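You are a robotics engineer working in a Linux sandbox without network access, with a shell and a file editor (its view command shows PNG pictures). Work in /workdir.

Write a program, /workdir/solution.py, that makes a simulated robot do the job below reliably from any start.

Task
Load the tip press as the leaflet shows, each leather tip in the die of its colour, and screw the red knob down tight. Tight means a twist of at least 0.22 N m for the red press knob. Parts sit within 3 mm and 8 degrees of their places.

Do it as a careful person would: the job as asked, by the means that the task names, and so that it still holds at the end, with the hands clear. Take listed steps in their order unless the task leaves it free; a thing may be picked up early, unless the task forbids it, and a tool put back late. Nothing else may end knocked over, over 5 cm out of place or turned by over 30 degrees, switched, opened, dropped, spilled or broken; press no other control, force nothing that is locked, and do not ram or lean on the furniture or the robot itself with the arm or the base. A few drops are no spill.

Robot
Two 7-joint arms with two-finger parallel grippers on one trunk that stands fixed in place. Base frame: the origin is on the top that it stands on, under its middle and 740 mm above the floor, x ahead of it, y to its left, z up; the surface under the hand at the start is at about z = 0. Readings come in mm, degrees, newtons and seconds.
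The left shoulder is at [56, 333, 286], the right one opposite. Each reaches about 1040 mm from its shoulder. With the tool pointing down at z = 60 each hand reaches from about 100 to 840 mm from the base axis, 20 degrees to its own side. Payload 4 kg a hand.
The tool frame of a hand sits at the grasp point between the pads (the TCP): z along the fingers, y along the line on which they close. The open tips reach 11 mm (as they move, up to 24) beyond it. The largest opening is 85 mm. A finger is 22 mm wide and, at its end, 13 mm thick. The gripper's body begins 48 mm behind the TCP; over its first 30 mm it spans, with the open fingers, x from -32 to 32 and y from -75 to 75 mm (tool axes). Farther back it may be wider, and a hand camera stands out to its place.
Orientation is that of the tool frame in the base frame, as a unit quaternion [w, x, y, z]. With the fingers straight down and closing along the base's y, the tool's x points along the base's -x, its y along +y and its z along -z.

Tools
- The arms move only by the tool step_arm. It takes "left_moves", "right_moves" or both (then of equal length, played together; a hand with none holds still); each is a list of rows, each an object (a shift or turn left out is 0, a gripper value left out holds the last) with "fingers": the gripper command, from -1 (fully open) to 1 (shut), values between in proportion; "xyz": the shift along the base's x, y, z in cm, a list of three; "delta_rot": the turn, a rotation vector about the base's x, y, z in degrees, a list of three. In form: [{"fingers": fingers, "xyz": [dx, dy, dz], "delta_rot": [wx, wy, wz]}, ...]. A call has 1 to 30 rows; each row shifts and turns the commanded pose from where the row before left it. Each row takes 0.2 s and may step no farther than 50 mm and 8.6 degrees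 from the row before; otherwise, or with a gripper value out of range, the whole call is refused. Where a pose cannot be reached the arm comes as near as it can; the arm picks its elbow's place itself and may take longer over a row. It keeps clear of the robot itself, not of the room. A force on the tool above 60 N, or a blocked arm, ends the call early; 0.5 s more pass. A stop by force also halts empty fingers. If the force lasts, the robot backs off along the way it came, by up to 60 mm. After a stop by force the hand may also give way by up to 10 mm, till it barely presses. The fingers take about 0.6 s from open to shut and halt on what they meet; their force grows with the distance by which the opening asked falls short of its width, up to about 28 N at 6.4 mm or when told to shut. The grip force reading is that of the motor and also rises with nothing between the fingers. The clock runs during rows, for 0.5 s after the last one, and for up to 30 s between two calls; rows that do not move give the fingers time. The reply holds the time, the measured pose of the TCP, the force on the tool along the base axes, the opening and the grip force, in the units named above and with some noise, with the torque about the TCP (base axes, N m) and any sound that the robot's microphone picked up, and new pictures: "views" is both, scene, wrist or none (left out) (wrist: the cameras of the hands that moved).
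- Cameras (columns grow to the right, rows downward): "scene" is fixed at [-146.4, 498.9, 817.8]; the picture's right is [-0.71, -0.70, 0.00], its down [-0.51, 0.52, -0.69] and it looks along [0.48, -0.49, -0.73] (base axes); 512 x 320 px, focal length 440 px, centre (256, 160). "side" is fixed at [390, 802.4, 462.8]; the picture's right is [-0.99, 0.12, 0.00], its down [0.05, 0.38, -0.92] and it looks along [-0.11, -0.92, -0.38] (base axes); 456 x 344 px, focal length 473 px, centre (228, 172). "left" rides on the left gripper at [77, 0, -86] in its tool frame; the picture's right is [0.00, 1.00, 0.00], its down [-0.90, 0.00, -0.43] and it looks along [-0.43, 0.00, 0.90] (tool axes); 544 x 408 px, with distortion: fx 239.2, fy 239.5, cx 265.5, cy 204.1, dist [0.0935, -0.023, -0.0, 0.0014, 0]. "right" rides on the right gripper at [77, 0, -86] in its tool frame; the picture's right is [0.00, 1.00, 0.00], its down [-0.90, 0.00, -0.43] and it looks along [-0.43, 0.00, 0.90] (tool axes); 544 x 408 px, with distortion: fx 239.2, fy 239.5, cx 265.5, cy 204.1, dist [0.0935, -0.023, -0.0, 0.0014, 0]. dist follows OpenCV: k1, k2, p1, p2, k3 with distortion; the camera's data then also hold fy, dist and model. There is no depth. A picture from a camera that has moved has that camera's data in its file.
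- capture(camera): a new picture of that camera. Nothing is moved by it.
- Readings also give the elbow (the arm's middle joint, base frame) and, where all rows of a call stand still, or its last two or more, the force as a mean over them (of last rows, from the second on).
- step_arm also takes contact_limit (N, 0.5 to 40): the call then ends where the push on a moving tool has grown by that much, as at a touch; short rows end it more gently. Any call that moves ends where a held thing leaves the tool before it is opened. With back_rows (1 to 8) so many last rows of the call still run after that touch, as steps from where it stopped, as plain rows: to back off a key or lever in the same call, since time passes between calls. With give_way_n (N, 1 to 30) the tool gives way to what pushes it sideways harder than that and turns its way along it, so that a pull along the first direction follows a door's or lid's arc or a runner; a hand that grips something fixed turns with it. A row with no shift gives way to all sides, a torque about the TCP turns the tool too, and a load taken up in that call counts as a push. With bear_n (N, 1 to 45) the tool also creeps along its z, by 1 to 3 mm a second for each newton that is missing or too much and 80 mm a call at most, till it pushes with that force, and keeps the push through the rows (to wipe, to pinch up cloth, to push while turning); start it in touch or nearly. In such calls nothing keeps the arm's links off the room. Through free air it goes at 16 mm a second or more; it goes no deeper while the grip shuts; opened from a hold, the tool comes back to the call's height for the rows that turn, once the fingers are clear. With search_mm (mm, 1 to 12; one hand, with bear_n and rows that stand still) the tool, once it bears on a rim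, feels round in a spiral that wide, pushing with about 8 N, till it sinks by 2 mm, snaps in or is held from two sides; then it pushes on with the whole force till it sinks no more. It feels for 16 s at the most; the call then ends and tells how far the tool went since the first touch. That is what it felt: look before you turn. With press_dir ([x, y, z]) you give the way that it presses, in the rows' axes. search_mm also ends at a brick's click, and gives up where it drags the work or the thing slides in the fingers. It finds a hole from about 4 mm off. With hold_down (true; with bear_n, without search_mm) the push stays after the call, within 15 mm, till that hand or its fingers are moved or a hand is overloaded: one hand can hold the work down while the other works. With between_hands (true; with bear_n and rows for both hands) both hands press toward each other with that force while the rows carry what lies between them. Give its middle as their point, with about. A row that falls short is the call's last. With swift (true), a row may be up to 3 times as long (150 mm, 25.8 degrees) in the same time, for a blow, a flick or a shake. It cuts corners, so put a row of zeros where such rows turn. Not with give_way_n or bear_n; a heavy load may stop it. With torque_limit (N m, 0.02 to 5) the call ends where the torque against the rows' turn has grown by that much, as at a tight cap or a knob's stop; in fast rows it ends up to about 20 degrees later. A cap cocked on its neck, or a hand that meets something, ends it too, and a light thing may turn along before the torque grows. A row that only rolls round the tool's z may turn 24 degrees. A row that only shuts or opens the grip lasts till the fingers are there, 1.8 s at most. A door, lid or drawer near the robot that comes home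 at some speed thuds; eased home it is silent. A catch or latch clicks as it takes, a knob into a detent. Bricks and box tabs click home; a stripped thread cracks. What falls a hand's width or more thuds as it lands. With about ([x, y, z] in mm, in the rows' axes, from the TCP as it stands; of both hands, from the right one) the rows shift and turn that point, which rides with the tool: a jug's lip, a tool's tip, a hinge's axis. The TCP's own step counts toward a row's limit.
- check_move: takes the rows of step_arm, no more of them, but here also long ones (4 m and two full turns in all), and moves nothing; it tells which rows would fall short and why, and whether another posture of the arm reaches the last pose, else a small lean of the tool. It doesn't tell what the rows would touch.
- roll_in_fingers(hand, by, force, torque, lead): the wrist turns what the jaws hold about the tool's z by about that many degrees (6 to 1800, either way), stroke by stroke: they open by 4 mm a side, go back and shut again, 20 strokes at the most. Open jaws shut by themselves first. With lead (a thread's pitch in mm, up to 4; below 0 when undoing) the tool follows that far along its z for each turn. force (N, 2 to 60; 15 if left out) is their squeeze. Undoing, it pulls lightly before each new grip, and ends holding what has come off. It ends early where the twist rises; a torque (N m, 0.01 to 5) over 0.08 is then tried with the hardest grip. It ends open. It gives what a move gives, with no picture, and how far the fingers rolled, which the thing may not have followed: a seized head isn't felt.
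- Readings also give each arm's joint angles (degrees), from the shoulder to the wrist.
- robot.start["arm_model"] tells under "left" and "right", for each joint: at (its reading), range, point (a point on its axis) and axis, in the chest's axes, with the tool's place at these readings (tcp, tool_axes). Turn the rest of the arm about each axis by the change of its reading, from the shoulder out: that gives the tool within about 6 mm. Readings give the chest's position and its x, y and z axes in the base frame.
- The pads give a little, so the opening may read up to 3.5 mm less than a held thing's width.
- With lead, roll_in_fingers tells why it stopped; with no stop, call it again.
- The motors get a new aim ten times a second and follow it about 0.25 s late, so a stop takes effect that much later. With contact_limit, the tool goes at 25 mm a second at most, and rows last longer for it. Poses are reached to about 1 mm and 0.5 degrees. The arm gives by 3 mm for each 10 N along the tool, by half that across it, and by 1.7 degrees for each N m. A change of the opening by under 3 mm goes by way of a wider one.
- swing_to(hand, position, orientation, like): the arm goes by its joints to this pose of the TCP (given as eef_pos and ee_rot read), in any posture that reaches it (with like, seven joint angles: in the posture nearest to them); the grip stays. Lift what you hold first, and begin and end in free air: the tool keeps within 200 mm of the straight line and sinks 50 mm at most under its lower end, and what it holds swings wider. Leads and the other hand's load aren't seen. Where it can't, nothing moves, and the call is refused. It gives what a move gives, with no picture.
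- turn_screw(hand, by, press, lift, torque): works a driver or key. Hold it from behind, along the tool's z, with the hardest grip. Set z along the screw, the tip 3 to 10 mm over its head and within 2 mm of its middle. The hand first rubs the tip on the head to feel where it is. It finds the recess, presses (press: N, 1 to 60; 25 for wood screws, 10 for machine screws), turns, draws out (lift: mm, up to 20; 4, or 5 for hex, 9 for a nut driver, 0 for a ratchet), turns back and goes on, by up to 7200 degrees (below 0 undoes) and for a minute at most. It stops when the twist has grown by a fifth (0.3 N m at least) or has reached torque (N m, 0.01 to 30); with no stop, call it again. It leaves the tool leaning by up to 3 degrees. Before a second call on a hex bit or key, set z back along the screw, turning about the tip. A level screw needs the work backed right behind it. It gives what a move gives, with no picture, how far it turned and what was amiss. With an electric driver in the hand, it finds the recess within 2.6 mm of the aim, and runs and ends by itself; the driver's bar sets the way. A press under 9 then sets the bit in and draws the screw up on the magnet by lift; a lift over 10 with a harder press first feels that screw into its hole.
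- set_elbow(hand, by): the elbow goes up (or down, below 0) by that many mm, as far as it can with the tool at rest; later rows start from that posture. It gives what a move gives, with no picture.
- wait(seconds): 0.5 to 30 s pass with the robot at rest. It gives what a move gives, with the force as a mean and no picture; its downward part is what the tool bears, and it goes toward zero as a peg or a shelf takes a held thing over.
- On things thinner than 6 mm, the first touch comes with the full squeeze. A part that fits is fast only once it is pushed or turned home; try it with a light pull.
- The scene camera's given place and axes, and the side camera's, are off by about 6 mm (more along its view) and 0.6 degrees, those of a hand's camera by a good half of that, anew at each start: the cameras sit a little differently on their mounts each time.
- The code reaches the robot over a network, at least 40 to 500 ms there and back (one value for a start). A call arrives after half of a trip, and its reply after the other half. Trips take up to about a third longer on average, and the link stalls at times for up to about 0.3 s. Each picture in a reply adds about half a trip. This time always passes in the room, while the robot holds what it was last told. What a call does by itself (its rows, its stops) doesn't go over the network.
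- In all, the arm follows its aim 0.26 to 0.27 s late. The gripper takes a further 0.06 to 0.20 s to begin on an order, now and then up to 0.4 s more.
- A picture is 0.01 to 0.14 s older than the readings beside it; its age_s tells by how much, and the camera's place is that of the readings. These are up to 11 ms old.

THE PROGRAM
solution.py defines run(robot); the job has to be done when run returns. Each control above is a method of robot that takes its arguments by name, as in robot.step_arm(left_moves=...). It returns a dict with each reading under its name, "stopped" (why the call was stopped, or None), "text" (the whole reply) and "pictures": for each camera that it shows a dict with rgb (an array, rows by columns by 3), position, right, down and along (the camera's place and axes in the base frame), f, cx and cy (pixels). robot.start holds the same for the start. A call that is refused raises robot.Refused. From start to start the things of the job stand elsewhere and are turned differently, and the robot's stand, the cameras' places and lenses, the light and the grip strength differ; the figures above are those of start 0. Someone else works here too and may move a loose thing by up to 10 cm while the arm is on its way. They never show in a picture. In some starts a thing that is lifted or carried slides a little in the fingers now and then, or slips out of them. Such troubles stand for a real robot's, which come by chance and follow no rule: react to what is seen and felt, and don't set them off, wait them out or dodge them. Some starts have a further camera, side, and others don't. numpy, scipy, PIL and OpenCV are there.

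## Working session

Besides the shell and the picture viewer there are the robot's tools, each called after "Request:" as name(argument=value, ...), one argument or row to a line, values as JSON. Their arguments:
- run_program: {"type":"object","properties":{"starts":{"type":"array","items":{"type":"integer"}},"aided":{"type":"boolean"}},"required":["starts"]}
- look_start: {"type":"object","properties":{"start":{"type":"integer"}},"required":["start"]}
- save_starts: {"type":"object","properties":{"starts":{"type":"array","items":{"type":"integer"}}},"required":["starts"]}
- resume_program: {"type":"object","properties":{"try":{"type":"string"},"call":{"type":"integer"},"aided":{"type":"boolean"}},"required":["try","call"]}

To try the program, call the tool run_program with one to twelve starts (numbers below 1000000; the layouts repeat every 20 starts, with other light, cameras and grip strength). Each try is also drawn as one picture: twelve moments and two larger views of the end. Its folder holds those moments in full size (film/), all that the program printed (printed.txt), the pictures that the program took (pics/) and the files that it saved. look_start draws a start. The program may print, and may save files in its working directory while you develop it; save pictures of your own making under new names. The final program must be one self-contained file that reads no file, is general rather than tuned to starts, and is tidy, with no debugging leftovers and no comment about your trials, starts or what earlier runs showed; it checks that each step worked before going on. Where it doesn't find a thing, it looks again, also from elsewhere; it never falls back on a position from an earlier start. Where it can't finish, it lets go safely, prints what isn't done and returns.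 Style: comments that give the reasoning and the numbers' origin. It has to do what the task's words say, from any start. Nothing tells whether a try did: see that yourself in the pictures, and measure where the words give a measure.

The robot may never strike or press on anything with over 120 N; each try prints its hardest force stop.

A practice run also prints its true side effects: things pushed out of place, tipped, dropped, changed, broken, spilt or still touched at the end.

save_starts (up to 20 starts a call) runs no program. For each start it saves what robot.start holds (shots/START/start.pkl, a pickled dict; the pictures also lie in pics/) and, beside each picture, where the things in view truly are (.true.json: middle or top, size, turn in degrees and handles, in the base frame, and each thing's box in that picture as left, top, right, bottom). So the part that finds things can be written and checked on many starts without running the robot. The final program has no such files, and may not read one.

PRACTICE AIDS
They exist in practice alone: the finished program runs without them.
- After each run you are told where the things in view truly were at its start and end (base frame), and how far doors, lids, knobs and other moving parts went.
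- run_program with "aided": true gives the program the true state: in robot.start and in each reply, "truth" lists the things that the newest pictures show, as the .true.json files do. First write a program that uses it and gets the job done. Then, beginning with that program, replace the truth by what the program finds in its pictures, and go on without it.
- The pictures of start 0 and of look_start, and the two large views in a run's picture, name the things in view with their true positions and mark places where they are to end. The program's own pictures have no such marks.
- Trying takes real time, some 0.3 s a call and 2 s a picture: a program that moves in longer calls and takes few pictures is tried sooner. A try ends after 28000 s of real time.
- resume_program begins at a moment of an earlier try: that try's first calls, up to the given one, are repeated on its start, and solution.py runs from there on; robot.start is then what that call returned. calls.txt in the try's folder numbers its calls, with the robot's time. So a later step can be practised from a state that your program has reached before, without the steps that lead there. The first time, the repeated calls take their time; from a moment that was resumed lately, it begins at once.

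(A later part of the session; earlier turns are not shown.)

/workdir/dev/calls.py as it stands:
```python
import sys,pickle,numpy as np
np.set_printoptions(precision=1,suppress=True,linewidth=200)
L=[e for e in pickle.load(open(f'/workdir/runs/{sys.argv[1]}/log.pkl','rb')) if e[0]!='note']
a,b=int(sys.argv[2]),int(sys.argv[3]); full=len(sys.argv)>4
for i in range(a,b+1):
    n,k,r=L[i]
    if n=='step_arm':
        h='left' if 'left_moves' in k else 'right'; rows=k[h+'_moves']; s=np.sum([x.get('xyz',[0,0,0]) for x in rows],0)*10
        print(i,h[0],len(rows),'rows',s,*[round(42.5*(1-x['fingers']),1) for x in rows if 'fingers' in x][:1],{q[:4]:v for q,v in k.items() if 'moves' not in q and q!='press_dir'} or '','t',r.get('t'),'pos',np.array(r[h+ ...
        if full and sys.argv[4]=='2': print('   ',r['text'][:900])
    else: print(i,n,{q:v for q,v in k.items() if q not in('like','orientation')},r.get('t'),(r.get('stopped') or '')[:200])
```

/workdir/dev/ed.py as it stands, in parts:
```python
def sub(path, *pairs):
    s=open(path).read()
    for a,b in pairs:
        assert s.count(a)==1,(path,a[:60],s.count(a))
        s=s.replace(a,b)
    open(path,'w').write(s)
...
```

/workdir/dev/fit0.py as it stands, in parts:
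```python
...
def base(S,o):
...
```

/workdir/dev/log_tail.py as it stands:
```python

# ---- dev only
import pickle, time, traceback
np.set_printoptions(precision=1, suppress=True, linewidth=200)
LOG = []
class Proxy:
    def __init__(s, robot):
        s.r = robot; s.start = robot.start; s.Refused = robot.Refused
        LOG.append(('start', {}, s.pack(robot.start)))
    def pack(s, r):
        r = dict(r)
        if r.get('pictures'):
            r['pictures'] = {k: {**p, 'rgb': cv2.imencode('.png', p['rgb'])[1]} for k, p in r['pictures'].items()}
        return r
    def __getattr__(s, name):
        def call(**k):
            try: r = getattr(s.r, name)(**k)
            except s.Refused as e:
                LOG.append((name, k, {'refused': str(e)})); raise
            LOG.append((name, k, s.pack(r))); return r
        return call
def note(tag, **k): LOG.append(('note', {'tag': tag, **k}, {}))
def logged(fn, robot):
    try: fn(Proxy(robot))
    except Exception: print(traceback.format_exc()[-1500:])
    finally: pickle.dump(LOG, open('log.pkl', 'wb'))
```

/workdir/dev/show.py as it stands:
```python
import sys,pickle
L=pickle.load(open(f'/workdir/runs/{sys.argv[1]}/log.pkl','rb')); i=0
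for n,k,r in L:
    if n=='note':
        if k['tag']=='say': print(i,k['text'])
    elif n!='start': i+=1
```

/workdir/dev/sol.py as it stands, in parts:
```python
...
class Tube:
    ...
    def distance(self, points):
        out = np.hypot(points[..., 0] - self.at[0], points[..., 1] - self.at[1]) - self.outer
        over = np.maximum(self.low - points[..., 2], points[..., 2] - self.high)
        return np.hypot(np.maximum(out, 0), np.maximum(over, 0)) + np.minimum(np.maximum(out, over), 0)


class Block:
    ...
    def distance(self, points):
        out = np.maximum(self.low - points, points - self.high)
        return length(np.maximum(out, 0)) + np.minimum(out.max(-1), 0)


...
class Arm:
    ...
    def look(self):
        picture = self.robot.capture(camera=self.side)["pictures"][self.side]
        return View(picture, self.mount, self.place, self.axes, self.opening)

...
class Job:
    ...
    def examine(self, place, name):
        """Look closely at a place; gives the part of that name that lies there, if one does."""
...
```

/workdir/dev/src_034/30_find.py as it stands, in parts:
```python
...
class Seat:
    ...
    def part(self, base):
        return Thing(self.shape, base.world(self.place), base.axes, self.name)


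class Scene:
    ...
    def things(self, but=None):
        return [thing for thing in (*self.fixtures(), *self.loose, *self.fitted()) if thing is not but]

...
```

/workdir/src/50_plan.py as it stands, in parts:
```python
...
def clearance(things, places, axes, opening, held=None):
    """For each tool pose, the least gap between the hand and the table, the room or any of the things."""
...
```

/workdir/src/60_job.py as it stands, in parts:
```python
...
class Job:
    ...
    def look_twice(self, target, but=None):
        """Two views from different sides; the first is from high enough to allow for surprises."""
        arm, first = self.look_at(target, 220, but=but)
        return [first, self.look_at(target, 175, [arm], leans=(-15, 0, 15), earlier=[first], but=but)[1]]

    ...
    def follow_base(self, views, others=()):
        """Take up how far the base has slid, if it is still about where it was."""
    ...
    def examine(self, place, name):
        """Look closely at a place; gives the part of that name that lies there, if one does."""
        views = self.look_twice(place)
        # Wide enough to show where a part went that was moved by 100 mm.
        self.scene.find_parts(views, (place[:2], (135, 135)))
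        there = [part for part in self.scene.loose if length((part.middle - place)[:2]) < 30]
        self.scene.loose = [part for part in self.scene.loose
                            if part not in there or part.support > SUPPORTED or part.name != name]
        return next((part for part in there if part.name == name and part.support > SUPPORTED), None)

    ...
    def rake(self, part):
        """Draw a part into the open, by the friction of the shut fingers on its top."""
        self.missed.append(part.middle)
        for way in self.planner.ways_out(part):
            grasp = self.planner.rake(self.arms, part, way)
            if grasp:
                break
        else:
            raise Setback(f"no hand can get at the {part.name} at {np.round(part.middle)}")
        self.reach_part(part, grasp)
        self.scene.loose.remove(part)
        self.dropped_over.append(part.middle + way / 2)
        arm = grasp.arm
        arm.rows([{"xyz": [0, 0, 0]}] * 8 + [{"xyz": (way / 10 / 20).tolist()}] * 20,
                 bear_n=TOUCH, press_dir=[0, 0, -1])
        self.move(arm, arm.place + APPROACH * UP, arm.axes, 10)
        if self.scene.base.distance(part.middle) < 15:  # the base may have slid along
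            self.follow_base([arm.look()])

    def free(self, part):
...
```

```bash
cd /workdir && cat src/50_plan.py; cat src/40_arm.py
```

```text
# ---------------------------------------------------------------------------------------------
# Planning: where a hand can go and look from
# ---------------------------------------------------------------------------------------------

ROOMY = 30.0  # more clearance than this is not worth computing
# The hand cameras look down and miss the room's furniture, so the hands stay short of the wall behind
# the leaflet (x) and out of the corners beyond the table's ends (x, |y|), where shelves hang.
WALL, CORNER = 670.0, (400.0, 610.0)


def clearance(things, places, axes, opening, held=None):
    """For each tool pose, the least gap between the hand and the table, the room or any of the things."""
    pieces = [*gripper_pieces(opening), HAND_BACK] + ([held.world(held.shape.points[::3])] if held else [])
    # The pads' size is given; the links and the back of the hand are known only to a few mm.
    doubts = np.repeat([0, 1.5, 3, 0, 1.5, 3, 3, 5, 0][:len(pieces)], [len(piece) for piece in pieces])
    points = np.float32(np.vstack(pieces)) @ np.float32(axes).swapaxes(1, 2) + np.float32(places)[:, None]
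    x, y, z = np.moveaxis(points, -1, 0)
    room = np.minimum(WALL - x, np.maximum(CORNER[0] - x, CORNER[1] - np.abs(y)))
    gaps = np.minimum((np.minimum(z, room) - doubts).min(1), ROOMY)
    for thing in things:
        corners = thing.world(thing.shape.bounds)
        near = np.all((points > corners.min(0) - ROOMY) & (points < corners.max(0) + ROOMY), -1)
        pose, point = np.nonzero(near)
        np.minimum.at(gaps, pose, thing.distance(points[near]) - doubts[point] - 3 * (thing.shape is LEAFLET))
    return gaps


class Planner:
    """Rates tool poses against the scene and the arms' reach, and takes a hand from pose to pose."""

    def __init__(self, scene):
        self.scene = scene
        self.failed = []  # (arm, place, axes) that turned out not to work, to be avoided

    def costs(self, arm, places, axes, opening, least_gap, way_in=None):
        """How awkward each pose is (inf: impossible). way_in is the shift from each pose to where
        the hand comes from in a straight line; that stretch has to be free as well."""
        joints, room = arm.kinematics.solve(places, axes)
        shares = (0,) if way_in is None else (0, 0.2, 0.55, 1)
        gaps = np.full((len(shares), len(places)), ROOMY)
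        for gap, share in zip(gaps, shares):
            ok = np.flatnonzero((room > 0.5) & (gaps.min(0) >= least_gap))
            if len(ok):
                moved = (places + share * way_in if share else places)[ok]
                gap[ok] = clearance(self.scene.things(), moved, axes[ok], opening)
                if share == 1:
                    further, further_room = arm.kinematics.solve(moved, axes[ok])
                    room[ok] = np.where(np.abs(further - joints[ok]).max(1) < 45,
                                        np.minimum(room[ok], further_room), -99)
        cost = (np.abs(joints - arm.read("joint angles")).max(1) / 200 + 2 * np.maximum(0, 1 - room / 8)
                + 1.5 * (np.maximum(0, 1 - (gaps[:2] - least_gap) / 6) ** 2).sum(0)
                + np.maximum(0, -arm.sign * places[:, 1] - 100) / 100)
        for other, place, turned in self.failed:
            alike = length(turn_vector(axes @ turned.T)) < 35
            cost += (1.5 + 2 * alike) * (length(places - place) < 80) * (other is arm)
        return np.where((room > 0.5) & (gaps.min(0) >= least_gap), cost, np.inf)

    def routes(self, arm, place, axes):
        """Ways to a pose, lowest first: straight up, across and straight down.

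        The way across is a straight line in the joints' angles, which keeps them within limits
        and goes round the shoulder; on a detour the arm is drawn in or stretched out halfway.
        In a corner or at arm's length, the way up or down may have to be nearer the open table."""
        start, middle = (arm.place, arm.axes), arm.rest_pose[0] * [1, 0.25, 1]
        for retreats, detour, level in itertools.product(((0, 0), (60, 0), (0, 80), (60, 80)),
                                                         (0, 30, -30), (0, 120, 170, 230, 300)):
            feet = [end + retreat * unit((middle - end) * [1, 1, 0])
                    for end, retreat in zip((start[0], place), retreats)]
            ends = [foot + max(0, level - foot[2]) * UP for foot in feet]
            first, room_first = arm.kinematics.solve(ends[0][None], start[1][None], arm.read("joint angles"))
            last, room_last = arm.kinematics.solve(ends[1][None], axes[None])
            if room_first < -20 or room_last < 0:
                continue
            shares = np.linspace(0, 1, 200)[:, None]
            bulge = np.sin(np.pi * shares) * detour * [0, -0.6, 0, 1, 0, -0.4, 0]
            places, turns, _, _ = arm.kinematics.forward(first + shares * (last - first) + bulge)
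            places += (1 - shares) * (ends[0] - places[0]) + shares * (ends[1] - places[-1])
            # Keep a pose for about every 20 mm or 7 degrees.
            strides = np.maximum(length(np.diff(places, axis=0)) / 20,
                                 length(turn_vector(turns[1:] @ turns[:-1].swapaxes(1, 2))) / 6)
            keep = np.r_[np.diff(np.floor(np.cumsum(strides))) > 0, True]
            rise = [start, (feet[0], start[1]), (ends[0], start[1])]
            fall = [(ends[1], turns[-1]), (ends[1], axes), (feet[1], axes), (place, axes)]
            legs = [*(between(a, b, 20) for a, b in zip(rise, rise[1:])), (places[1:][keep], turns[1:][keep]),
                    *(between(a, b, 20) for a, b in zip(fall, fall[1:]))]
            yield np.vstack([leg[0] for leg in legs]), np.vstack([leg[1] for leg in legs])

    def travel(self, arm, place, axes):
        """Take the hand, and what it holds, to a pose in free air."""
        arm.untwist()
        things = self.scene.things()
        at_ends = clearance(things, np.array([arm.place, place]), np.array([arm.axes, axes]), arm.opening, arm.held)
        ways = ((gap, *route) for gap in (15.0, 8.0) for route in self.routes(arm, place, axes))
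        for gap, places, turns in ways:
            # That gap all the way, but for the stretch that leads out of or into a narrow place.
            needed = np.minimum.reduce([np.full(len(places), gap),
                                        at_ends[0] - 1 + length((places - arm.place)[:, :2]) / 4,
                                        at_ends[1] - 1 + length((places - place)[:, :2]) / 4])
            if (np.all(clearance(things, places, turns, arm.opening, arm.held) >= needed)
                    and arm.can_follow(places, turns)):
                problem = arm.follow(places, turns)
                if not problem:
                    return arm.raise_elbow()
                break
        else:
            problem = "no way there is free"
        self.failed.append((arm, place, axes))
        raise Setback(f"the {arm.side} hand did not get to {np.round(place)}: {problem}")

    def viewpoint(self, arms, target, distance, leans=(0, -15, 15), earlier=(), but=None):
        """An arm and a pose from which the target shows between the open fingers, about that far
        from the camera and, if possible, from a direction 40 degrees off the earlier views'."""
        yaw, lean, far = (a.ravel() for a in np.meshgrid(np.arange(0.0, 360, 20), leans, [0, 50, 110]))
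        axes = tool_axes(yaw, lean)
        rays = axes @ turn(-27 * Y) @ UP
        eyes = target - rays * (distance + far)[:, None]
        places = eyes - axes @ CAMERA_PLACE
        cost = far / 50 + np.abs(lean - leans[0]) / 20
        for view in earlier:
            cost += 4 * np.maximum(0, 1 - angle_between(rays, target - view.eye) / 40)
            cost += 2 * np.maximum(0, 1 - angle_between(axes[:, :, 1], view.tool_axes[:, 1]) / 60)
        for thing in self.scene.things(but):
            if thing.distance(target) < 150 and thing.distance(target) > 2:
                cost += [5 * thing.hides(target[None], eye, min(8, thing.distance(target) - 1))[0] for eye in eyes]
        costs = np.array([cost + self.costs(arm, places, axes, 85, 18) for arm in arms])
        which, best = np.unravel_index(np.argmin(costs), costs.shape)
        if not np.isfinite(costs[which, best]):
            raise Setback(f"no hand can look at {np.round(target)}")
        return arms[which], places[best], axes[best]


# ---------------------------------------------------------------------------------------------
# The arms
# ---------------------------------------------------------------------------------------------


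def tool_axes(yaw, lean=0.0):
    """Fingers down, leant about the line on which they close, and turned about the vertical.

    The camera is on the side opposite heading(yaw); a lean above 0 takes the wrist away from it."""
    return turn(np.multiply.outer(yaw, UP)) @ turn(np.multiply.outer(lean, Y)) @ np.diag([-1.0, 1.0, -1.0])


def between(start, end, step):
    """Poses (places, axes) along the straight way between two poses, the start left out."""
    shift, twist = end[0] - start[0], turn_vector(end[1] @ start[1].T)
    n = int(max(length(shift) / step, length(twist) / 8)) + 1  # a row may turn by 8.6 degrees
    shares = np.arange(1, n + 1)[:, None] / n
    return start[0] + shares * shift, turn(shares * twist) @ start[1]


class Kinematics:
    """The robot's model of one arm, for many postures (rows of joint angles) at once."""

    def __init__(self, model, chest):
        self.at, self.range = np.array(model["at"]), np.array(model["range"])
        self.axes, self.points = unit(np.array(model["axis"])), np.array(model["point"]) + chest
        self.tcp = np.array(model["tcp"]) + chest
        self.tool = Rotation.from_matrix(np.transpose(model["tool_axes"])).as_matrix()

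    def forward(self, joints):
        """The tool's places and axes, and a point on and the direction of each joint's axis."""
        spin, shift = np.tile(np.eye(3), (len(joints), 1, 1)), np.zeros((len(joints), 3))
        points, axes = np.empty((2, len(joints), 7, 3))
        for j in range(7):
            points[:, j], axes[:, j] = spin @ self.points[j] + shift, spin @ self.axes[j]
            spin = spin @ turn(np.outer(joints[:, j] - self.at[j], self.axes[j]))
            shift = points[:, j] - spin @ self.points[j]
        return spin @ self.tcp + shift, spin @ self.tool, points, axes

    def solve(self, places, axes, seed=None):
        """Postures for the poses, near the seed or else with the elbow up, and how many degrees
        each stays clear of the joints' limits and of a straight wrist (negative: out of reach)."""
        joints = np.tile([0.0, 30, 0, 95, 0, 55, 0] if seed is None else seed, (len(places), 1))
        if seed is None:
            wrist = places - 310 * axes[:, :, 2] - self.points[1]
            joints[:, 0] = np.degrees(np.arctan2(wrist[:, 1], wrist[:, 0])) * self.axes[0, 2]
            left = self.forward(joints)[1].swapaxes(1, 2) @ axes
            roll = np.arctan2(left[:, 1, 0] - left[:, 0, 1], left[:, 0, 0] + left[:, 1, 1])
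            joints[:, 6] = np.degrees(roll) * (self.axes[6] @ self.tool[:, 2])
        for step in range(14):
            now, now_axes, points, joint_axes = self.forward(joints)
            # 5 mm off counts as much as a degree off.
            error = np.c_[(places - now) / 5, turn_vector(axes @ now_axes.swapaxes(1, 2))]
            slopes = np.concatenate([np.radians(np.cross(joint_axes, now[:, None] - points)) / 5, joint_axes], 2)
            pull = joints * [0, 0, -0.5, 0, -0.1, 0, 0] * (seed is None and step < 10)
            rest = error - np.einsum("nj,njk->nk", pull, slopes)
            damped = slopes.swapaxes(1, 2) @ slopes + 1e-3 * np.eye(6)
            change = pull + (slopes @ np.linalg.solve(damped, rest[..., None]))[..., 0]
            joints = joints + change / np.maximum(1, np.abs(change).max(1, keepdims=True) / 30)
        if seed is None:
            joints[:, 6] = (joints[:, 6] + 180) % 360 - 180
        # The last joint gets 6 degrees in reserve: at its limit the robot swings the elbow out.
        # The elbow gets 16: a straighter arm has only a few mm of reach left.
        room = (np.minimum(joints - self.range[:, 0] - [0, 0, 0, 16, 0, 0, 0], self.range[:, 1] - joints)
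                - [0, 0, 0, 0, 0, 0, 6])
        return joints, np.where(length(error) < 0.3, np.minimum(room.min(1), joints[:, 5] - 8), -99)


class Arm:
    """One arm with its gripper and camera. Both arms share the robot's latest readings."""

    def __init__(self, robot, side, readings):
        self.robot, self.side, self.readings = robot, side, readings
        self.sign = 1 if side == "left" else -1
        self.kinematics = Kinematics(robot.start["arm_model"][side], np.array(robot.start["chest position"]))
        self.mount = Mount()
        # Its rest is out to its own side and higher than the leaflet, where the other arm never comes.
        self.rest_pose = np.array([300.0, self.sign * 510, 340]), tool_axes(self.sign * 90.0)
        self.held = None  # the part in the fingers, as a Thing in the tool frame
        self.held_width = 0.0

    def read(self, name):
        return np.array(self.readings[f"{self.side}_{name}"], float)

    @property
    def place(self):
        return self.read("eef_pos")

    @property
    def axes(self):
        return Rotation.from_quat(np.roll(self.read("ee_rot"), -1)).as_matrix()

    @property
    def opening(self):
        return float(self.read("gripper_width"))

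    def call(self, control, **arguments):
        """Use one of the robot's controls; gives why it was stopped, or None."""
        try:
            reply = getattr(self.robot, control)(**arguments)
        except self.robot.Refused as refusal:
            raise Setback(f"the robot refused {control}: {refusal}") from None
        self.readings.update(reply)
        return reply["stopped"]

    def rows(self, rows, **options):
        return self.call("step_arm", **{f"{self.side}_moves": rows}, **options)

    def steps(self, places, axes):
        """The rows that lead from the measured pose through these poses."""
        shifts = np.diff(np.vstack([self.place, places]), axis=0) / 10
        twists = turn_vector(axes @ np.concatenate([[self.axes], axes[:-1]]).swapaxes(1, 2))
        return [{"xyz": shift.tolist(), "delta_rot": twist.tolist()} for shift, twist in zip(shifts, twists)]

    def can_follow(self, places, axes):
        """Ask the robot, which knows its joints and its other arm better, about 30 of the poses."""
        some = np.unique(np.linspace(0, len(places) - 1, 30).round().astype(int))
        try:
            reply = self.robot.check_move(**{f"{self.side}_moves": self.steps(places[some], axes[some])})
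        except self.robot.Refused:
            return False
        return "fall short" not in reply["text"]

    def follow(self, places, axes, **options):
        """Go through the poses and come to rest; gives why it stopped early, if it did."""
        rows = self.steps(places, axes) + [{"xyz": [0, 0, 0]}]
        for first in range(0, len(rows), 30):
            stopped = self.rows(rows[first:first + 30], **options)
            if stopped or length(self.place - places[:first + 30][-1]) > 8:
                return stopped or "it fell short"
        return None

    def line(self, place, axes, step=20.0, **options):
        return self.follow(*between((self.place, self.axes), (place, axes), step), **options)

    def settle(self, place, axes, within=0.5, **options):
        """Work off the last millimetre, which the joints' friction leaves."""
        for _ in range(4):
            there = length(place - self.place) < within and length(turn_vector(axes @ self.axes.T)) < 0.5
            if there or self.line(place, axes, 1.5, **options):
                return

    def swing(self, place, axes):
        """Go by the joints, so as to arrive with the elbow up."""
        joints, _ = self.kinematics.solve(place[None], axes[None])
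        self.call("swing_to", hand=self.side, position=place.tolist(), like=joints[0].tolist(),
                  orientation=np.roll(Rotation.from_matrix(axes).as_quat(), 1).tolist())

    def untwist(self):
        """If the wrist has bent over backward or the elbow is far out, begin afresh from the rest."""
        joints = self.read("joint angles")
        if joints[5] < 0 or abs(joints[2]) > 70:
            self.line(self.place + max(0, self.rest_pose[0][2] - self.place[2]) * UP, self.axes)
            self.swing(*self.rest_pose)

    def raise_elbow(self):
        """Rows let the elbow drift sideways; the plans count on it being up (third joint near 0)."""
        if abs(self.read("joint angles")[2]) > 30:
            self.call("set_elbow", hand=self.side, by=200)

    def grip(self, opening):
        self.rows([{"fingers": float(np.clip(1 - opening / 42.5, -1, 1))}])

    def look(self):
        picture = self.robot.capture(camera=self.side)["pictures"][self.side]
        return View(picture, self.mount, self.place, self.axes, self.opening)

    def has_part(self):
        """The pads give by up to 3.5 mm, and the knob is 3 mm wider over its corners."""
        return -4 < self.opening - self.held_width < 4

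    def holding(self):
        """The held part in the base frame."""
        return Thing(self.held.shape, self.place + self.axes @ self.held.place,
                     self.axes @ self.held.axes, self.held.name)
```

```bash
cd /workdir && sed -i "s/    else: print(i,n,/    elif n!='check_move': print(i,n,/" dev/calls.py && for s in 250 254 246; do echo == $s; python3 dev/show.py 036_start$s | sed -n '/SABOTAGE/,$p' | cut -c1-170 | head -14; done
```

```text
== 250
230 SABOTAGE brown tip gap over brown tip [15.8  7.5 33.7]
232 !! Setback: sabotage.
252 located brown tip [278.2 -88.4  27.4] tilt 0 0.86
255 !! Setback: the left hand did not get to [291. -81. 104.]: it fell short.
311 !! Setback: the base is not where it was.
387 survey base [289.7 -81.5  50.9] 0.73 ['plate', 'blue tip', 'brown tip', 'knob', 'black tip', 'plunger', 'plunger', 'plunger']
408   base shift [-0.4 -0.8  0. ] 0.07 0.71
408 raked brown tip [14.6  8.3 20. ]
421 located brown tip [328.9 -56.2  28.5] tilt 0 0.84
434 picked right held [-0.4  0.  27.4] lam 0 w 13.6 sup 0.89
437   held shift [-1.  -0.1  0. ] turn [ 0. -0.  0.] 0.65
437   base shift [ 0.8  0.7 -0. ] 0.02 0.82
439   held shift [ 0.2 -0.6  0. ] turn [0. 0. 0.] 0.62
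439   base shift [-0.3  0.   0. ] -0.11 0.73
== 254
207 SABOTAGE brown tip gap over brown tip [  1.4 -23.6  34.5]
209 !! Setback: sabotage.
232 located brown tip [319.  -13.8  28.5] tilt 0 0.89
237 !! Setback: the brown tip is no longer where it was.
255 located brown tip [284.8  -0.5  28.3] tilt 0 0.69
260 HARD stopped in row 13 (right hand): the force on the tool passed its limit at 60 N (the readings are from after the stop); t
260 !! Setback: the right hand did not get to [278.  -1.  97.]: stopped in row 13 (right hand): the force on the tool passed its limit at 60 N (the readings are from afte
286 !! Setback: the fingers shut to 24.6 mm, not on a plunger.
338 located brown tip [285.2  -1.2  28.3] tilt 0 0.76
346 !! Setback: the right hand did not get to [235. -15.  96.]: it fell short.
372 !! Setback: the left hand was stopped: stopped in row 2 (left hand): the force on the tool changed by as much as was asked; the commanded pose now lies on the row's l
386 !! Setback: the left hand was stopped: stopped in row 2 (left hand): the force on the tool changed by as much as was asked; the commanded pose now lies on the row's l
402 !! Setback: the left hand was stopped: stopped in row 2 (left hand): the force on the tool changed by as much as was asked; the commanded pose now lies on the row's l
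443 !! Setback: the base is not where it was.
== 246
238 SABOTAGE brown tip gap over brown tip [  0.9 -17.2  33.5]
240 !! Setback: sabotage.
262 located brown tip [246.1  39.7  28.7] tilt 0 0.81
275   base shift [ 2.3  0.5 -0. ] 0.47 0.78
275 raked brown tip [  0.2 -17.7  20. ]
292 located brown tip [217.1  39.1  27.9] tilt 0 0.87
304 picked right held [-0.3  0.  27.6] lam 0 w 14.2 sup 0.8
309   held shift [-0.7  1.1  0. ] turn [-0.  -0.1 -0. ] 0.8
309   base shift [-1.4 -0.7 -0. ] -0.53 0.87
311   held shift [ 0.1 -0.1  0. ] turn [-0. -0. -0.] 0.84
311   base shift [ 0.  -0.2  0. ] 0.04 0.88
318   feel (tool xy) [8.4 2.9 0.1] F [-0.6  1.   4.1] 
325   feel (tool xy) [ 0.1 -0.7 -1.3] F [-0.5  1.1  3.6] 
331   feel (tool xy) [-0.2 -0.2 -2. ] F [-0.6  0.6  4. ] 
```

```bash
cd /workdir && python3 dev/calls.py 036_start250 250 257 | cut -c1-200; echo; python3 dev/calls.py 036_start254 230 261 | cut -c1-200; cat dev/jb.py dev/rpc.py dev/trace_tail.py
```

```text
251 l 20 rows [ -6.8  27.  -43. ]  t 615.4 pos [259.6 -82.1  94.8] F [-0.1  0.5  0.1] w 85.4 J [ 72  31   0 112  25  30 107] 
252 capture {'camera': 'left'} None 
253 l 1 rows [0 0 0] 0.0  t 640.3 pos [258.  -84.8  95.9] F [-2.3 -2.9  1.1] w 7.3 J [ 72  31   0 112  25  30 107] 
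255 l 12 rows [33.   4.2  7.7]  t 643.7 pos [293.  -76.6 111. ] F [-4.4  6.4 12.7] w 7.7 J [ 55  35  -7  98   5  48 115] 
256 l 5 rows [ 0.  0. 30.] {'cont': 15} t 645.6 pos [294.  -80.7 131.4] F [ 0.  -0.2 -0.2] w 0.0 J [ 55  33  -7  96   5  50 115] the held thing left the tool; 

231 r 24 rows [-24.7 -22.9 -42.8]  t 603.6 pos [298.4 -13.3  95.8] F [-0.8  0.7  0.3] w 85.1 J [ 54  28 -12 121  38  32  82] 
232 capture {'camera': 'right'} None 
233 r 1 rows [0 0 0] 0.0  t 629.4 pos [299.1 -17.1  95.4] F [ 0.4 -6.3  2. ] w 7.7 J [ 54  28 -12 121  38  32  82] 
234 swing_to {'hand': 'left', 'position': [300.0, 510.0, 340.0]} 631.3 
236 r 15 rows [28.4 10.2  9.1]  t 635.5 pos [326.5  -4.  103.9] F [  0.3  -1.2 -17.7] w 7.7 J [ 34  32 -23 108  17  42 114] 
237 capture {'camera': 'right'} None 
238 r 5 rows [ 0.  0. 30.] {'cont': 15} t 638.2 pos [327.3  -3.9 134.4] F [  0.8   1.1 -17.5] w 7.7 J [ 33  30 -24 106  16  48 115] 
239 swing_to {'hand': 'left', 'position': [300.0, 510.0, 340.0]} 640.7 
241 r 10 rows [-54.9 -10.   48.6]  t 643.9 pos [272.4 -14.  183.6] F [ -0.3   0.5 -17.5] w 7.7 J [ 35  21 -28 108  12  54 112] 
242 r 1 rows [0 0 0] 85.0  t 645.5 pos [272.6 -13.6 183.8] F [-0.1  0.5  1.2] w 85.2 J [ 35  21 -28 108  12  54 111] 
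243 capture {'camera': 'right'} None 
244 swing_to {'hand': 'left', 'position': [300.0, 510.0, 340.0]} 648.2 
246 r 23 rows [ 49.1  20.  -88.3]  t 653.9 pos [321.7   6.5  96. ] F [0.  0.8 0.7] w 85.2 J [59 39  4 94  4 60 22] 
247 capture {'camera': 'right'} None 
248 swing_to {'hand': 'left', 'position': [300.0, 510.0, 340.0]} 681.3 
250 r 13 rows [-62.2  36.8  32.8]  t 685.1 pos [259.7  42.8 127.7] F [0.4 1.1 0.5] w 85.2 J [66 34 -5 98 16 60 39] 
251 capture {'camera': 'right'} None 
252 swing_to {'hand': 'left', 'position': [300.0, 510.0, 340.0]} 687.8 
254 r 20 rows [-25.6 -61.8   4.7]  t 693.0 pos [234.2 -18.3 132.3] F [-0.1 -0.4 -0.7] w 85.2 J [ 52  18 -23 128  39  32  94] 
255 capture {'camera': 'right'} None 
256 r 1 rows [0 0 0] 20.0  t 725.0 pos [234.2 -18.3 132.4] F [-0.6  0.   0.8] w 19.7 J [ 52  18 -23 128  39  32  94] 
257 swing_to {'hand': 'left', 'position': [300.0, 510.0, 340.0]} 726.9 
259 r 30 rows [35.6  8.9 35.1]  t 734.2 pos [270.2  -9.4 167.6] F [ 0.2  0.4 -0.5] w 19.7 J [ 62  19   4 112   2  48 -21] 
260 r 14 rows [  8.    8.9 -70.4]  t 737.5 pos [276.9  -1.9 118.3] F [0.  0.7 0.5] w 19.7 J [ 64  26  10 112  -6  42 -50] : the force on the tool passed
261 r 5 rows [ 0.  0. 30.] {'cont': 15} t 739.7 pos [277.8  -2.  148.7] F [ 0.4 -0.1 -1. ] w 19.7 J [ 64  23  10 110  -5  47 -51] 
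from viz import *
import sol,sys
np.set_printoptions(precision=1,suppress=True,linewidth=200)
SH={'tip':TIP,'plunger':PLUNGER,'plate':PLATE,'knob':KNOB,'base':BASE,'board':BOARD,'leaflet':LEAFLET,'':STAND}
def job(run):
    J=pickle.load(open(f'/tmp/job_{run}.pkl','rb')); S=J.scene
    for t in [*S.fixtures(),*S.loose,*J.seats,*[a.held for a in J.arms if a.held]]: t.shape=SH[t.name.split(' ')[-1]]
    for a in J.arms: a.can_follow=lambda *x: True
    return J
"""replay RUN with its own solution up to call N; pickles the job"""
import sys,pickle,types,replay
run,N=sys.argv[1],int(sys.argv[2])
src=open(f'/workdir/runs/{run}/solution.py').read()
class Stop(BaseException): pass
m=types.ModuleType('sol'); sys.modules['sol']=m; exec(compile(src,'solution','exec'),m.__dict__); m.VERBOSE=0; m._print=lambda *a:None
R=replay.Robot(run); R.log=R.log[:N+1]; J=m.Job(R)
try: J.work()
except replay.End as e: print(e)
for a in J.arms: a.robot=None; a.readings.pop('pictures',None)
pickle.dump(J,open(f'/tmp/job_{run}.pkl','wb')); print('call',R.i)

# ---- dev tracing
VERBOSE = 1
def _wrap(cls, name, after):
    fn = getattr(cls, name)
    def w(*a, **k):
        r = fn(*a, **k); after(r, *a, **k); return r
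    setattr(cls, name, w)
def _tp(t): return (t.name, t.place.copy(), t.axes.copy(), t.support)
def say(*a):
    note('say', text=' '.join(map(str, a)))
    if VERBOSE: print(*a)
def quiet(*a): note('say', text=' '.join(map(str, a)))
_wrap(Job, 'survey', lambda r, J: (note('survey', mounts=[(a.mount.error.copy(), a.mount.grey, a.mount.wood) for a in J.arms], things=[_tp(t) for t in J.scene.things()]),
    quiet('survey base', J.scene.base.middle, round(J.scene.base.support, 2), [p.name for p in J.scene.loose])))
_wrap(Job, 'locate', lambda r, J, n: quiet('located', n, r.middle, 'tilt', round(angle_between(r.axis, UP)), round(r.support, 2)))
_wrap(Job, 'pick', lambda r, J, p, g: quiet('picked', g.arm.side, 'held', g.held.place, 'lam', round(angle_between(g.held.axis, -UP)), 'w', g.arm.opening, 'sup', round(p.support, 2)))
_mh = Job.measure_held
def mh(J, arm, view):
    before = _tp(arm.held); r = _mh(J, arm, view)
    note('held', before=before, after=_tp(arm.held), base=_tp(J.scene.base), filled=len(J.scene.filled))
    quiet('  held shift', arm.held.place - before[1], 'turn', turn_vector(arm.held.axes @ before[2].T), round(r.support, 2)); return r
Job.measure_held = mh
_fb = Job.follow_base
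def fb(J, views, others=()):
    b = J.scene.base.copy(); _fb(J, views, others); c = J.scene.base.copy(); rate(c, views, [*J.scene.things(J.scene.base), *others])
    quiet('  base shift', c.place - b.place, round(turn_vector(c.axes @ b.axes.T)[2], 2), round(c.support, 2))
Job.follow_base = fb
_CUR = {}
_ins = Job.insert
def ins(J, arm, seat):
    _CUR.update(J=J, seat=seat); return _ins(J, arm, seat)
Job.insert = ins
_rw = Arm.rows
def rw(arm, rows, **o):
    r = _rw(arm, rows, **o)
    if r and 'passed' in r: say('HARD', r[:120])
    if 'bear_n' in o and arm.held:
        b = _CUR['J'].scene.base; at = b.local(arm.holding().place) - _CUR['seat'].mouth; T = b.axes.T @ arm.axes * [1, 1, -1]
        note('feel', at=at @ T, F=arm.read('mean force') @ b.axes @ T, name=_CUR['seat'].name, side=arm.side)
        quiet('  feel (tool xy)', at @ T, 'F', arm.read('mean force') @ b.axes @ T, r or '')
    return r
Arm.rows = rw
_wrap(Job, 'seated', lambda r, J, s: (note('seated', seat=J.seats.index(s), base=_tp(J.scene.base), result=r), quiet('seated', s.name, r, 't', J.arms[0].readings['t'])))
_wrap(Job, 'set_aside', lambda r, J, a, l: say('set aside', J.scene.loose[0].name, J.scene.loose[0].middle, 'lean', l, 'tilt', round(angle_between(J.scene.loose[0].axis, UP))))
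_wrap(Job, 'measure_knob', lambda r, J, v: quiet('knob rise', round(r[1], 1), round(r[0].support, 2)))
_run, _print = run, print
def print(*a):
    if str(a[0]).startswith(('Setback', 'Not', 'Done', 'The hands')): note('say', text='!! ' + str(a[0]))
    _print(*a)
def run(robot): logged(_run, robot)
```

```bash
cd /workdir && PYTHONPATH=$PYTHONPATH:dev python3 - <<'E'
from ed import *
sub('src/50_plan.py',
("""        costs = np.array([cost + self.costs(arm, places, axes, 85, 18) for arm in arms])
""",
"""        # The fingers open and shut at a viewpoint, so nothing, such as the stud, may stand between them.
        for opening in (0, 42):
            cost[clearance(self.scene.things(), places, axes, opening) < 10] = np.inf
        costs = np.array([cost + self.costs(arm, places, axes, 85, 18) for arm in arms])
"""))
sub('src/60_job.py',
("""        views = self.look_twice(place)
        # Wide enough""",
"""        views = self.look_twice(place)
        if self.scene.base.distance(place) < 15:  # if the base had slid, its dies would pass for parts
            self.follow_base(views)
        # Wide enough"""),
("""        if self.scene.base.distance(part.middle) < 15:  # the base may have slid along
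            self.follow_base([arm.look()])
""",""))
E
cat src/30_find.py | sed -n 1,260p
```

```text
# ---------------------------------------------------------------------------------------------
# Finding things: colour in a top-down map proposes places, the edge fit decides
# ---------------------------------------------------------------------------------------------

TABLE = ((290, 0), (390, 560))  # the middle and half the size of the area that the arms can reach


def table_grid(step, around=TABLE[0], half=TABLE[1]):
    xs, ys = (np.arange(mid - span, mid + span, step, dtype=float) for mid, span in zip(around, half))
    return np.stack([*np.meshgrid(xs, ys, indexing="ij"), np.zeros((len(xs), len(ys)))], -1)


def shown_on(grid, view, things, margin):
    return view.shows(grid.reshape(-1, 3), things, margin).reshape(grid.shape[:2])


def wood_map(grid, views, things):
    """Redness and yellowness on the grid, and where any view shows it.

    Each camera is scaled so that paper and steel read 0 and the table's wood about 0.9; the pale
    board then reads about 0.4 in redness and 0.6 in yellowness, whatever the colour cast."""
    total, count = np.zeros(grid.shape[:2] + (2,)), np.zeros(grid.shape[:2])
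    for view in views:
        shown = shown_on(grid, view, things, 4)
        total[shown] += view.colours_at(grid[shown])[:, 1:] / np.maximum(view.mount.wood[1:], 0.1)
        count += shown
    mean = total / np.maximum(count, 1)[..., None]
    return mean[..., 0], mean[..., 1], count > 0


def stencil_matches(feature, grid, inside, around, yaws, count):
    """The best places and turns for a patch that is low in the feature, with a high rim around."""
    step = grid[1, 0, 0] - grid[0, 0, 0]
    found = []
    for yaw in yaws:
        n = int(length(around.corners[:, :2]).max() / step) + 1
        points = table_grid(step, (step / 2, step / 2), [(n + 0.5) * step] * 2) @ turn(yaw * UP)
        patch = inside.distance(points) < 0
        rim = (around.distance(points) < 0) & ~patch
        score = cv2.filter2D(feature.astype(np.float32), -1, np.float32(rim / rim.sum() - patch / patch.sum()),
                             borderType=cv2.BORDER_CONSTANT)
        found += [(score[cell], grid[cell], yaw) for cell in peaks(score, int(30 / step), count)]
    best = []
    for _, place, yaw in sorted(found, key=lambda match: -match[0]):
        if len(best) < count and all(length(place - other) > 30 for other, _ in best):
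            best.append((place * [1, 1, 0], yaw))
    return best


def peaks(score, radius, count, least=-np.inf):
    tops = (score >= cv2.dilate(score, np.ones((2 * radius + 1,) * 2, np.uint8))) & (score > least)
    cells = np.argwhere(tops)
    return [tuple(cell) for cell in cells[np.argsort(-score[tops])[:count]]]


def rectangle(x, y, x_from=None):
    return Block((-x if x_from is None else x_from, -y, -1), (x, y, 1))


def best_views(point, views, things, count):
    """The nearest views that show a point."""
    showing = [view for view in views if view.shows(point[None], things)[0]]
    return sorted(showing, key=lambda view: length(view.eye - point))[:count]


def best_fit(guesses, views, slack, others, reaches=(5, 3.5, 2.5, 1.5)):
    for guess in guesses:
        fit([guess], views, [slack], reaches, others)
    return max(guesses, key=lambda guess: guess.evidence)


def colours_of(points, views, things):
    return np.vstack([view.colours_at(points[view.shows(points, things)]) for view in views])


def colour_name(colours):
    """Red, blue, black or brown, whichever most of the colours look like."""
    _, red, yellow = np.median(colours, 0) if len(colours) else np.zeros(3)
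    # Black reads about (0.04, 0.01), blue (-0.34, -0.26), brown (0.33, 0.39) and red (0.7, 0.05).
    if red - yellow > 0.25 and red > 0.3:
        return "red"
    if red + yellow < -0.25:
        return "blue"
    return "black" if red + yellow < 0.35 else "brown"


def part_name(part, views, others):
    """What the part is called, or None if its colour does not go with its shape."""
    colours = colours_of(part.middle + 0.6 * (part.world(part.shape.points) - part.middle), views, others)
    around = colours_of(part.middle + heading(np.arange(0, 360, 10.0)) * (part.shape.size + 12), views, others)
    if not len(colours) or not len(around):
        return None
    colour = colour_name(colours)
    if part.shape is TIP:
        # Black leather is half as bright as the wood around it or less; print on paper is not.
        pale = colour == "black" and np.percentile(colours[:, 0], 70) > np.percentile(around[:, 0], 60) - 0.25
        return f"{colour} tip" if colour in TIP_COLOURS and not pale else None
    if part.shape is KNOB:
        return "knob" if colour == "red" else None
    if colour in ("red", "blue"):
        return None
    # Steel mirrors what is around it. Brass glares in part, but the rest is yellower than 0.3,
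    # while the board's paper label stays near 0.2.
    return "plate" if part.shape is PLATE else "plunger" if np.percentile(colours[:, 2], 85) > 0.27 else None


FLAT = [20, 20, 0.1, 0.05, 0.05, 10]  # the slack of a thing that can only slide on the table
LOOSE = [10, 10, 4, 6, 6, 20]  # and of one that may lean on an edge
WIDE = (10, 8, 6, 5, 4, 4)  # pixels to search while the cameras' mounts may still be unknown
SUPPORTED = 0.45  # true fits have 0.55 to 0.9 of their edges borne out, false ones mostly under 0.4
EVIDENT = 35.0  # a tip in two views has 50 px of evidence or more, a fleck of shadow rarely 30
TIP_COLOURS = ("blue", "brown", "black")


class Seat:
    """Where a part belongs, in the base's frame; the mouth that leads there is at a given height,
    and the fingers can take the part `depth` into it."""

    def __init__(self, name, shape, place, mouth, depth):
        self.name, self.shape, self.place, self.depth = name, shape, place, depth
        self.mouth = place * [1, 1, 0] + mouth * UP

    def part(self, base):
        return Thing(self.shape, base.world(self.place), base.axes, self.name)


class Scene:
    """What is known of the things on the table."""

    def __init__(self):
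        self.stand = Thing(STAND, [0, 0, 0])
        self.leaflet = self.board = self.base = None
        self.loose = []  # parts that lie about
        self.filled = []  # seats that have their part

    def fixtures(self):
        return [thing for thing in (self.stand, self.leaflet, self.board, self.base) if thing]

    def fitted(self):
        return [seat.part(self.base) for seat in self.filled]

    def things(self, but=None):
        return [thing for thing in (*self.fixtures(), *self.loose, *self.fitted()) if thing is not but]

    def ground(self, points, with_press=True):
        """The height of what a part would rest on at these places, and which thing that is."""
        height, kind = np.zeros(points.shape[:-1]), np.zeros(points.shape[:-1], int)
        press = [self.base, *(part for part in self.fitted() if part.shape is PLATE)] if with_press else []
        for i, thing in enumerate([self.board, *press], 1):
            if thing:
                slab = thing.shape.pieces[0]
                top = (thing.world(slab.high * UP) - points * [1, 1, 0]) @ thing.axis / thing.axis[2]
                over = slab.distance(thing.local(points * [1, 1, 0] + (top[..., None] - 0.1) * UP)) < 0
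                height, kind = np.where(over, top, height), np.where(over, i, kind)
        return height, kind

    def resting(self, shape, place, tilt, yaw):
        """The shape with its middle over the place, tilted toward the yaw, let down on the ground."""
        thing = Thing.around(shape, place * [1, 1, 0], turn(yaw * UP) @ turn(tilt * Y))
        thing.place[2] += self.ground(place, shape is not BASE)[0] - thing.world(shape.points)[:, 2].min()
        return thing

    def find_fixtures(self, views):
        """Find the leaflet, the board and the base; what is not found keeps its last known pose."""
        grid = table_grid(3.0) + 8 * UP
        _, yellow, shown = wood_map(grid, views, [self.stand])
        matches = stencil_matches(np.clip((yellow - 0.35) / 0.2, -1, 1) * shown, grid, rectangle(24, 210, 0),
                                  rectangle(24, 240, -21), range(-60, 61, 3), 2)
        guesses = [Thing(LEAFLET, place + LEAFLET_FOOT * UP, turn(yaw * UP) @ turn(LEAFLET_LEAN * Y))
                   for place, yaw in matches]
        self.leaflet = self.trusted(best_fit(guesses, views, FLAT, [self.stand], WIDE), "leaflet") or self.leaflet

        others = [thing for thing in (self.stand, self.leaflet) if thing]
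        red, yellow, shown = wood_map(grid, views, others)
        wood = np.clip((yellow - 0.35) / 0.2, -1, 1) * shown
        matches = stencil_matches(np.clip((red - 0.6) / 0.2, -1, 1) * (wood > 0), grid, rectangle(200, 95),
                                  rectangle(221, 116), range(0, 180, 3), 2)
        guesses = [Thing(BOARD, place, turn(yaw * UP)) for place, yaw in matches]
        self.board = self.trusted(best_fit(guesses, views, FLAT, others, WIDE), "board") or self.board

        # Only the dies tell the base from itself turned by half a turn, so both are tried.
        matches = stencil_matches(wood, grid, rectangle(70, 52), rectangle(85, 67), range(0, 180, 5), 2)
        guesses = [self.resting(BASE, place, 0, yaw + flip) for place, yaw in matches for flip in (0, 180)]
        self.base = self.trusted(best_fit(guesses, views, LOOSE, others, WIDE), "base") or self.base

    @staticmethod
    def trusted(thing, name):
        thing.name = name
        return thing if thing.support > SUPPORTED else None

    def seats(self, views):
        """The seats in the leaflet's order, with the dies' colours as the views show them."""
        rims = [self.base.world(die + DIE_TOP * UP + 10 * heading(np.arange(0, 360, 15.0))) for die in DIES]
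        colours = [colour_name(colours_of(rim, views, [self.base])) for rim in rims]
        if sorted(colours) != sorted(TIP_COLOURS):
            raise Setback(f"the dies look {', '.join(colours)}")
        # The parts stack up from the base's top. A tip goes 4 mm into its die before the fingers meet
        # the rim, a plunger 6 mm; the knob slides 6.5 mm down the stud before its thread begins.
        heights = BASE_TOP + np.cumsum([0, TIP.height, PLUNGER.height, PLATE.height])
        return [*(Seat(f"{colour} tip", TIP, die + heights[0] * UP, DIE_TOP, 4.0)
                  for colour, die in zip(colours, DIES)),
                *(Seat("plunger", PLUNGER, die + heights[1] * UP, DIE_TOP, 6.0) for die in DIES),
                Seat("plate", PLATE, heights[2] * UP, STUD_TOP, STUD_TOP - heights[2]),
                Seat("knob", KNOB, heights[3] * UP, STUD_TOP, 6.5)]

    def oddness(self, grid, views, things):
        """How far the colour 4 mm over the ground stands out from the ground's own, nearby.

        A point inside a part looks odd from every side; glare, shadows' edges and things at other
        heights do not, so the lower quartile over the views is taken."""
        height, kind = self.ground(grid)
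        grid = grid + (height[..., None] + 4) * UP
        step = grid[1, 0, 0] - grid[0, 0, 0]
        maps = []
        for view in views:
            shown = shown_on(grid, view, [thing for thing in things if thing is not self.board], 1.5)
            colours = np.zeros(grid.shape, np.float32)
            colours[shown] = view.colours_at(grid[shown]) * [0.3, 1, 1]
            odd = np.full(shown.shape, np.inf, np.float32)
            for ground in np.unique(kind[shown]):
                weight = np.float32(shown & (kind == ground))
                for _ in range(2):
                    share = cv2.blur(weight, (int(50 / step),) * 2)
                    apart = length(colours - cv2.blur(colours * weight[..., None], (int(50 / step),) * 2)
                                   / (share[..., None] + 1e-6))
                    weight = np.float32(shown & (kind == ground)) / (1 + (apart / 0.06) ** 2)
                near = cv2.dilate(np.uint8(kind == ground), np.ones((int(10 / step) | 1,) * 2, np.uint8)) > 0
                odd = np.where(near, np.minimum(odd, apart), odd)
            maps.append(np.where(shown, np.minimum(odd, 0.3), np.inf))
        maps = np.sort(maps, 0)
        count = np.isfinite(maps).sum(0)
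        odd = np.take_along_axis(maps, (count // 4)[None], 0)[0]
        return cv2.GaussianBlur(np.float32(np.where(count > 0, odd, 0)), (0, 0), 3.5 / step), grid

    def guesses(self, shape, place):
        """The ways that a part can rest on level ground: upright, overturned and on its side."""
        # A plunger's head lifts that end by 8 degrees; a knob's corners repeat every 45 degrees.
        tilts = {TIP: [(0, [0]), (90, range(0, 180, 30))],
                 PLUNGER: [(0, [0]), (180, [0]), (82, range(0, 360, 20))],
                 KNOB: [(0, [0, 15, 30]), (180, [0, 15, 30]), (90, range(0, 360, 45))],
                 PLATE: [(0, [0]), (180, [0])]}[shape]
        guesses = [self.resting(shape, place, tilt, yaw) for tilt, yaws in tilts for yaw in yaws]
        # Next to an edge, it may be on either side of it.
        steps = self.ground(place + 9 * heading(np.arange(0, 360, 45.0)))[0] - self.ground(place)[0]
        step = steps[np.argmax(np.abs(steps))]
        return guesses + [Thing(shape, guess.place + step * UP, guess.axes) for guess in guesses if abs(step) > 3]

    def identify(self, shapes, place, views, others):
        """The part of these shapes that best explains the pictures at a place, if any does."""
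        views = best_views(place, views, others, 4)
        if not views:
            return None
        others = [thing for thing in others if thing.distance(place) < 120 and thing is not self.board]
        # The place is good to about 7 mm, so that is how far the search for edges reaches at first.
        reach = np.clip(7 * views[0].focal[0] / length(views[0].eye - place), 5, 9)
        reaches = (reach, 0.7 * reach, 3, 1.5)
        guesses = [guess for shape in shapes for guess in self.guesses(shape, place)]
        part = best_fit(guesses, views, FLAT, others, reaches)
        if part.evidence < EVIDENT / 3:
            return None
```

```bash
cd /workdir && PYTHONPATH=$PYTHONPATH:dev python3 - <<'E'
from ed import *
sub('src/50_plan.py',
("""        # The fingers open and shut at a viewpoint, so nothing, such as the stud, may stand between them.
        for opening in (0, 42):
            cost[clearance(self.scene.things(), places, axes, opening) < 10] = np.inf
        costs = np.array([cost + self.costs(arm, places, axes, 85, 18) for arm in arms])
""",
"""        costs = np.array([cost + self.costs(arm, places, axes, 85, 18) for arm in arms])
        # The fingers open and shut at a viewpoint, so nothing, such as the stud, may stand between them.
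        for (arm, cost), opening in itertools.product(zip(arms, costs), (0, 42)):
            cost[clearance(self.scene.things(), places, axes, opening, arm.held) < 10] = np.inf
"""))
E
./build.sh dev/log_tail.py dev/trace_tail.py; cat dev/t20.py; cat build.sh
```

```text
from data3 import *
from replay import Robot
import time,sys,os,pickle
np.set_printoptions(precision=0,suppress=True,linewidth=200)
R=Robot('013_start42')
SH={'tip':TIP,'plunger':PLUNGER,'plate':PLATE,'knob':KNOB,'base':BASE,'board':BOARD,'leaflet':LEAFLET,'':STAND}
def cached(n):
    f=f'/workdir/dev/cache/scene{n}.pkl'; os.makedirs('cache',exist_ok=True)
    if not os.path.exists(f):
        for s,S,V,T in scenes([n]):
            S.find_parts(V); pickle.dump(([(t.name,t.place,t.axes) for t in S.things()],[x.name.split()[0] for x in S.seats(V)[:3]]),open(f,'wb'))
    ts,cols=pickle.load(open(f,'rb')); S=Scene()
    for n,p,a in ts[1:]:
        t=Thing(SH[n.split(' ')[-1]],p,a,n)
        if n in('base','board','leaflet'): setattr(S,n,t)
        else: S.loose.append(t)
    h=BASE_TOP+np.cumsum([0,8,28,20.])
    seats=[*(Seat(f"{c} tip",TIP,d+h[0]*UP,DIE_TOP,4.0) for c,d in zip(cols,DIES)),*(Seat("plunger",PLUNGER,d+h[1]*UP,DIE_TOP,6.0) for d in DIES),Seat("plate",PLATE,h[2]*UP,STUD_TOP,STUD_TOP-h[2]),Seat("knob",KNOB,h[3]*UP,STUD_TOP,6.5)]
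    J=Job(R); J.scene=S; J.planner=GraspPlanner(S); J.seats=seats
    for a in J.arms: a.readings[a.side+'_joint angles']=a.kinematics.solve(a.rest_pose[0][None],a.rest_pose[1][None])[0][0]
    return J
def plan(J,part,seat):
    S=J.scene; o=''
    for _ in range(5):
        tilt=angle_between(part.axis,UP)
        g=tilt_cost(part.shape,tilt)<3.5 and J.planner.grasp(J.arms,part,seat)
        if not g or g.cost>AWKWARD:
            a=J.planner.grasp(J.arms,part)
            if not a and not g:
                nb=[x for x in S.loose if x is not part and x.distance(part.middle)<45]
                x=next((x for x in nb if J.planner.grasp(J.arms,x) or J.planner.grasp(J.arms,x,snug=True)),None)
                if x: S.loose.remove(x); o+='[nb]'; continue
                a=J.planner.grasp(J.arms,part,snug=True); o+='snug'
                if not a:
                    w=next(((w,r) for w in J.planner.ways_out(part) for r in[J.planner.rake(J.arms,part,w)] if r),None)
                    if w: o+=f'[rake{w[0][:2]} {w[1].lean}]'; part.place+=0.8*w[0]; continue
            if a and (not g or a.cost+AWKWARD<g.cost):
                a.arm.held=a.held; a.arm.readings[a.arm.side+'_gripper_width']=a.width; S.loose.remove(part)
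                pl,ax=J.planner.free_pose(J.arms,a.arm,a.lean); h=Thing(a.held.shape,pl+ax@a.held.place,ax@a.held.axes); a.arm.held=None; t=angle_between(h.axis,UP)
                o+=f'[{a.arm.side[0]}{a.cost:.0f} t{tilt:.0f}>{t:.0f}]'
                if part.shape is TIP: t=min(t,180-t)
                name=part.name; part=S.resting(part.shape,h.middle,0 if t<(50 if part.shape is not PLUNGER else 22) else 180 if t>150 else 82 if part.shape is PLUNGER else 90,np.degrees(np.arctan2(h.axis[1],h.axis[0]))); part.name=name; S.loose.append(part); continue
        S.loose.remove(part)
        return o+(f'{g.arm.side[0]}{g.cost:.0f}' if g else f'NONE{part.middle}')
    S.loose.remove(part); return o+'LOOP'
if __name__=='__main__':
  for n in map(int,sys.argv[1:]):
    J=cached(n); S=J.scene; o=f'{n}:'; t0=time.time()
    for seat in J.seats:
        c=[p for p in S.loose if p.name==seat.name]
        o+=' '+(plan(J,c[0],seat) if c else 'none'); S.filled.append(seat)
    print(o,f'{time.time()-t0:.0f}s',flush=True)
#!/bin/bash
# dev: concatenate src into solution.py (+ optional dev tail)
cd /workdir; cat src/*.py "$@" > solution.py; cat src/*.py > dev/sol.py
```

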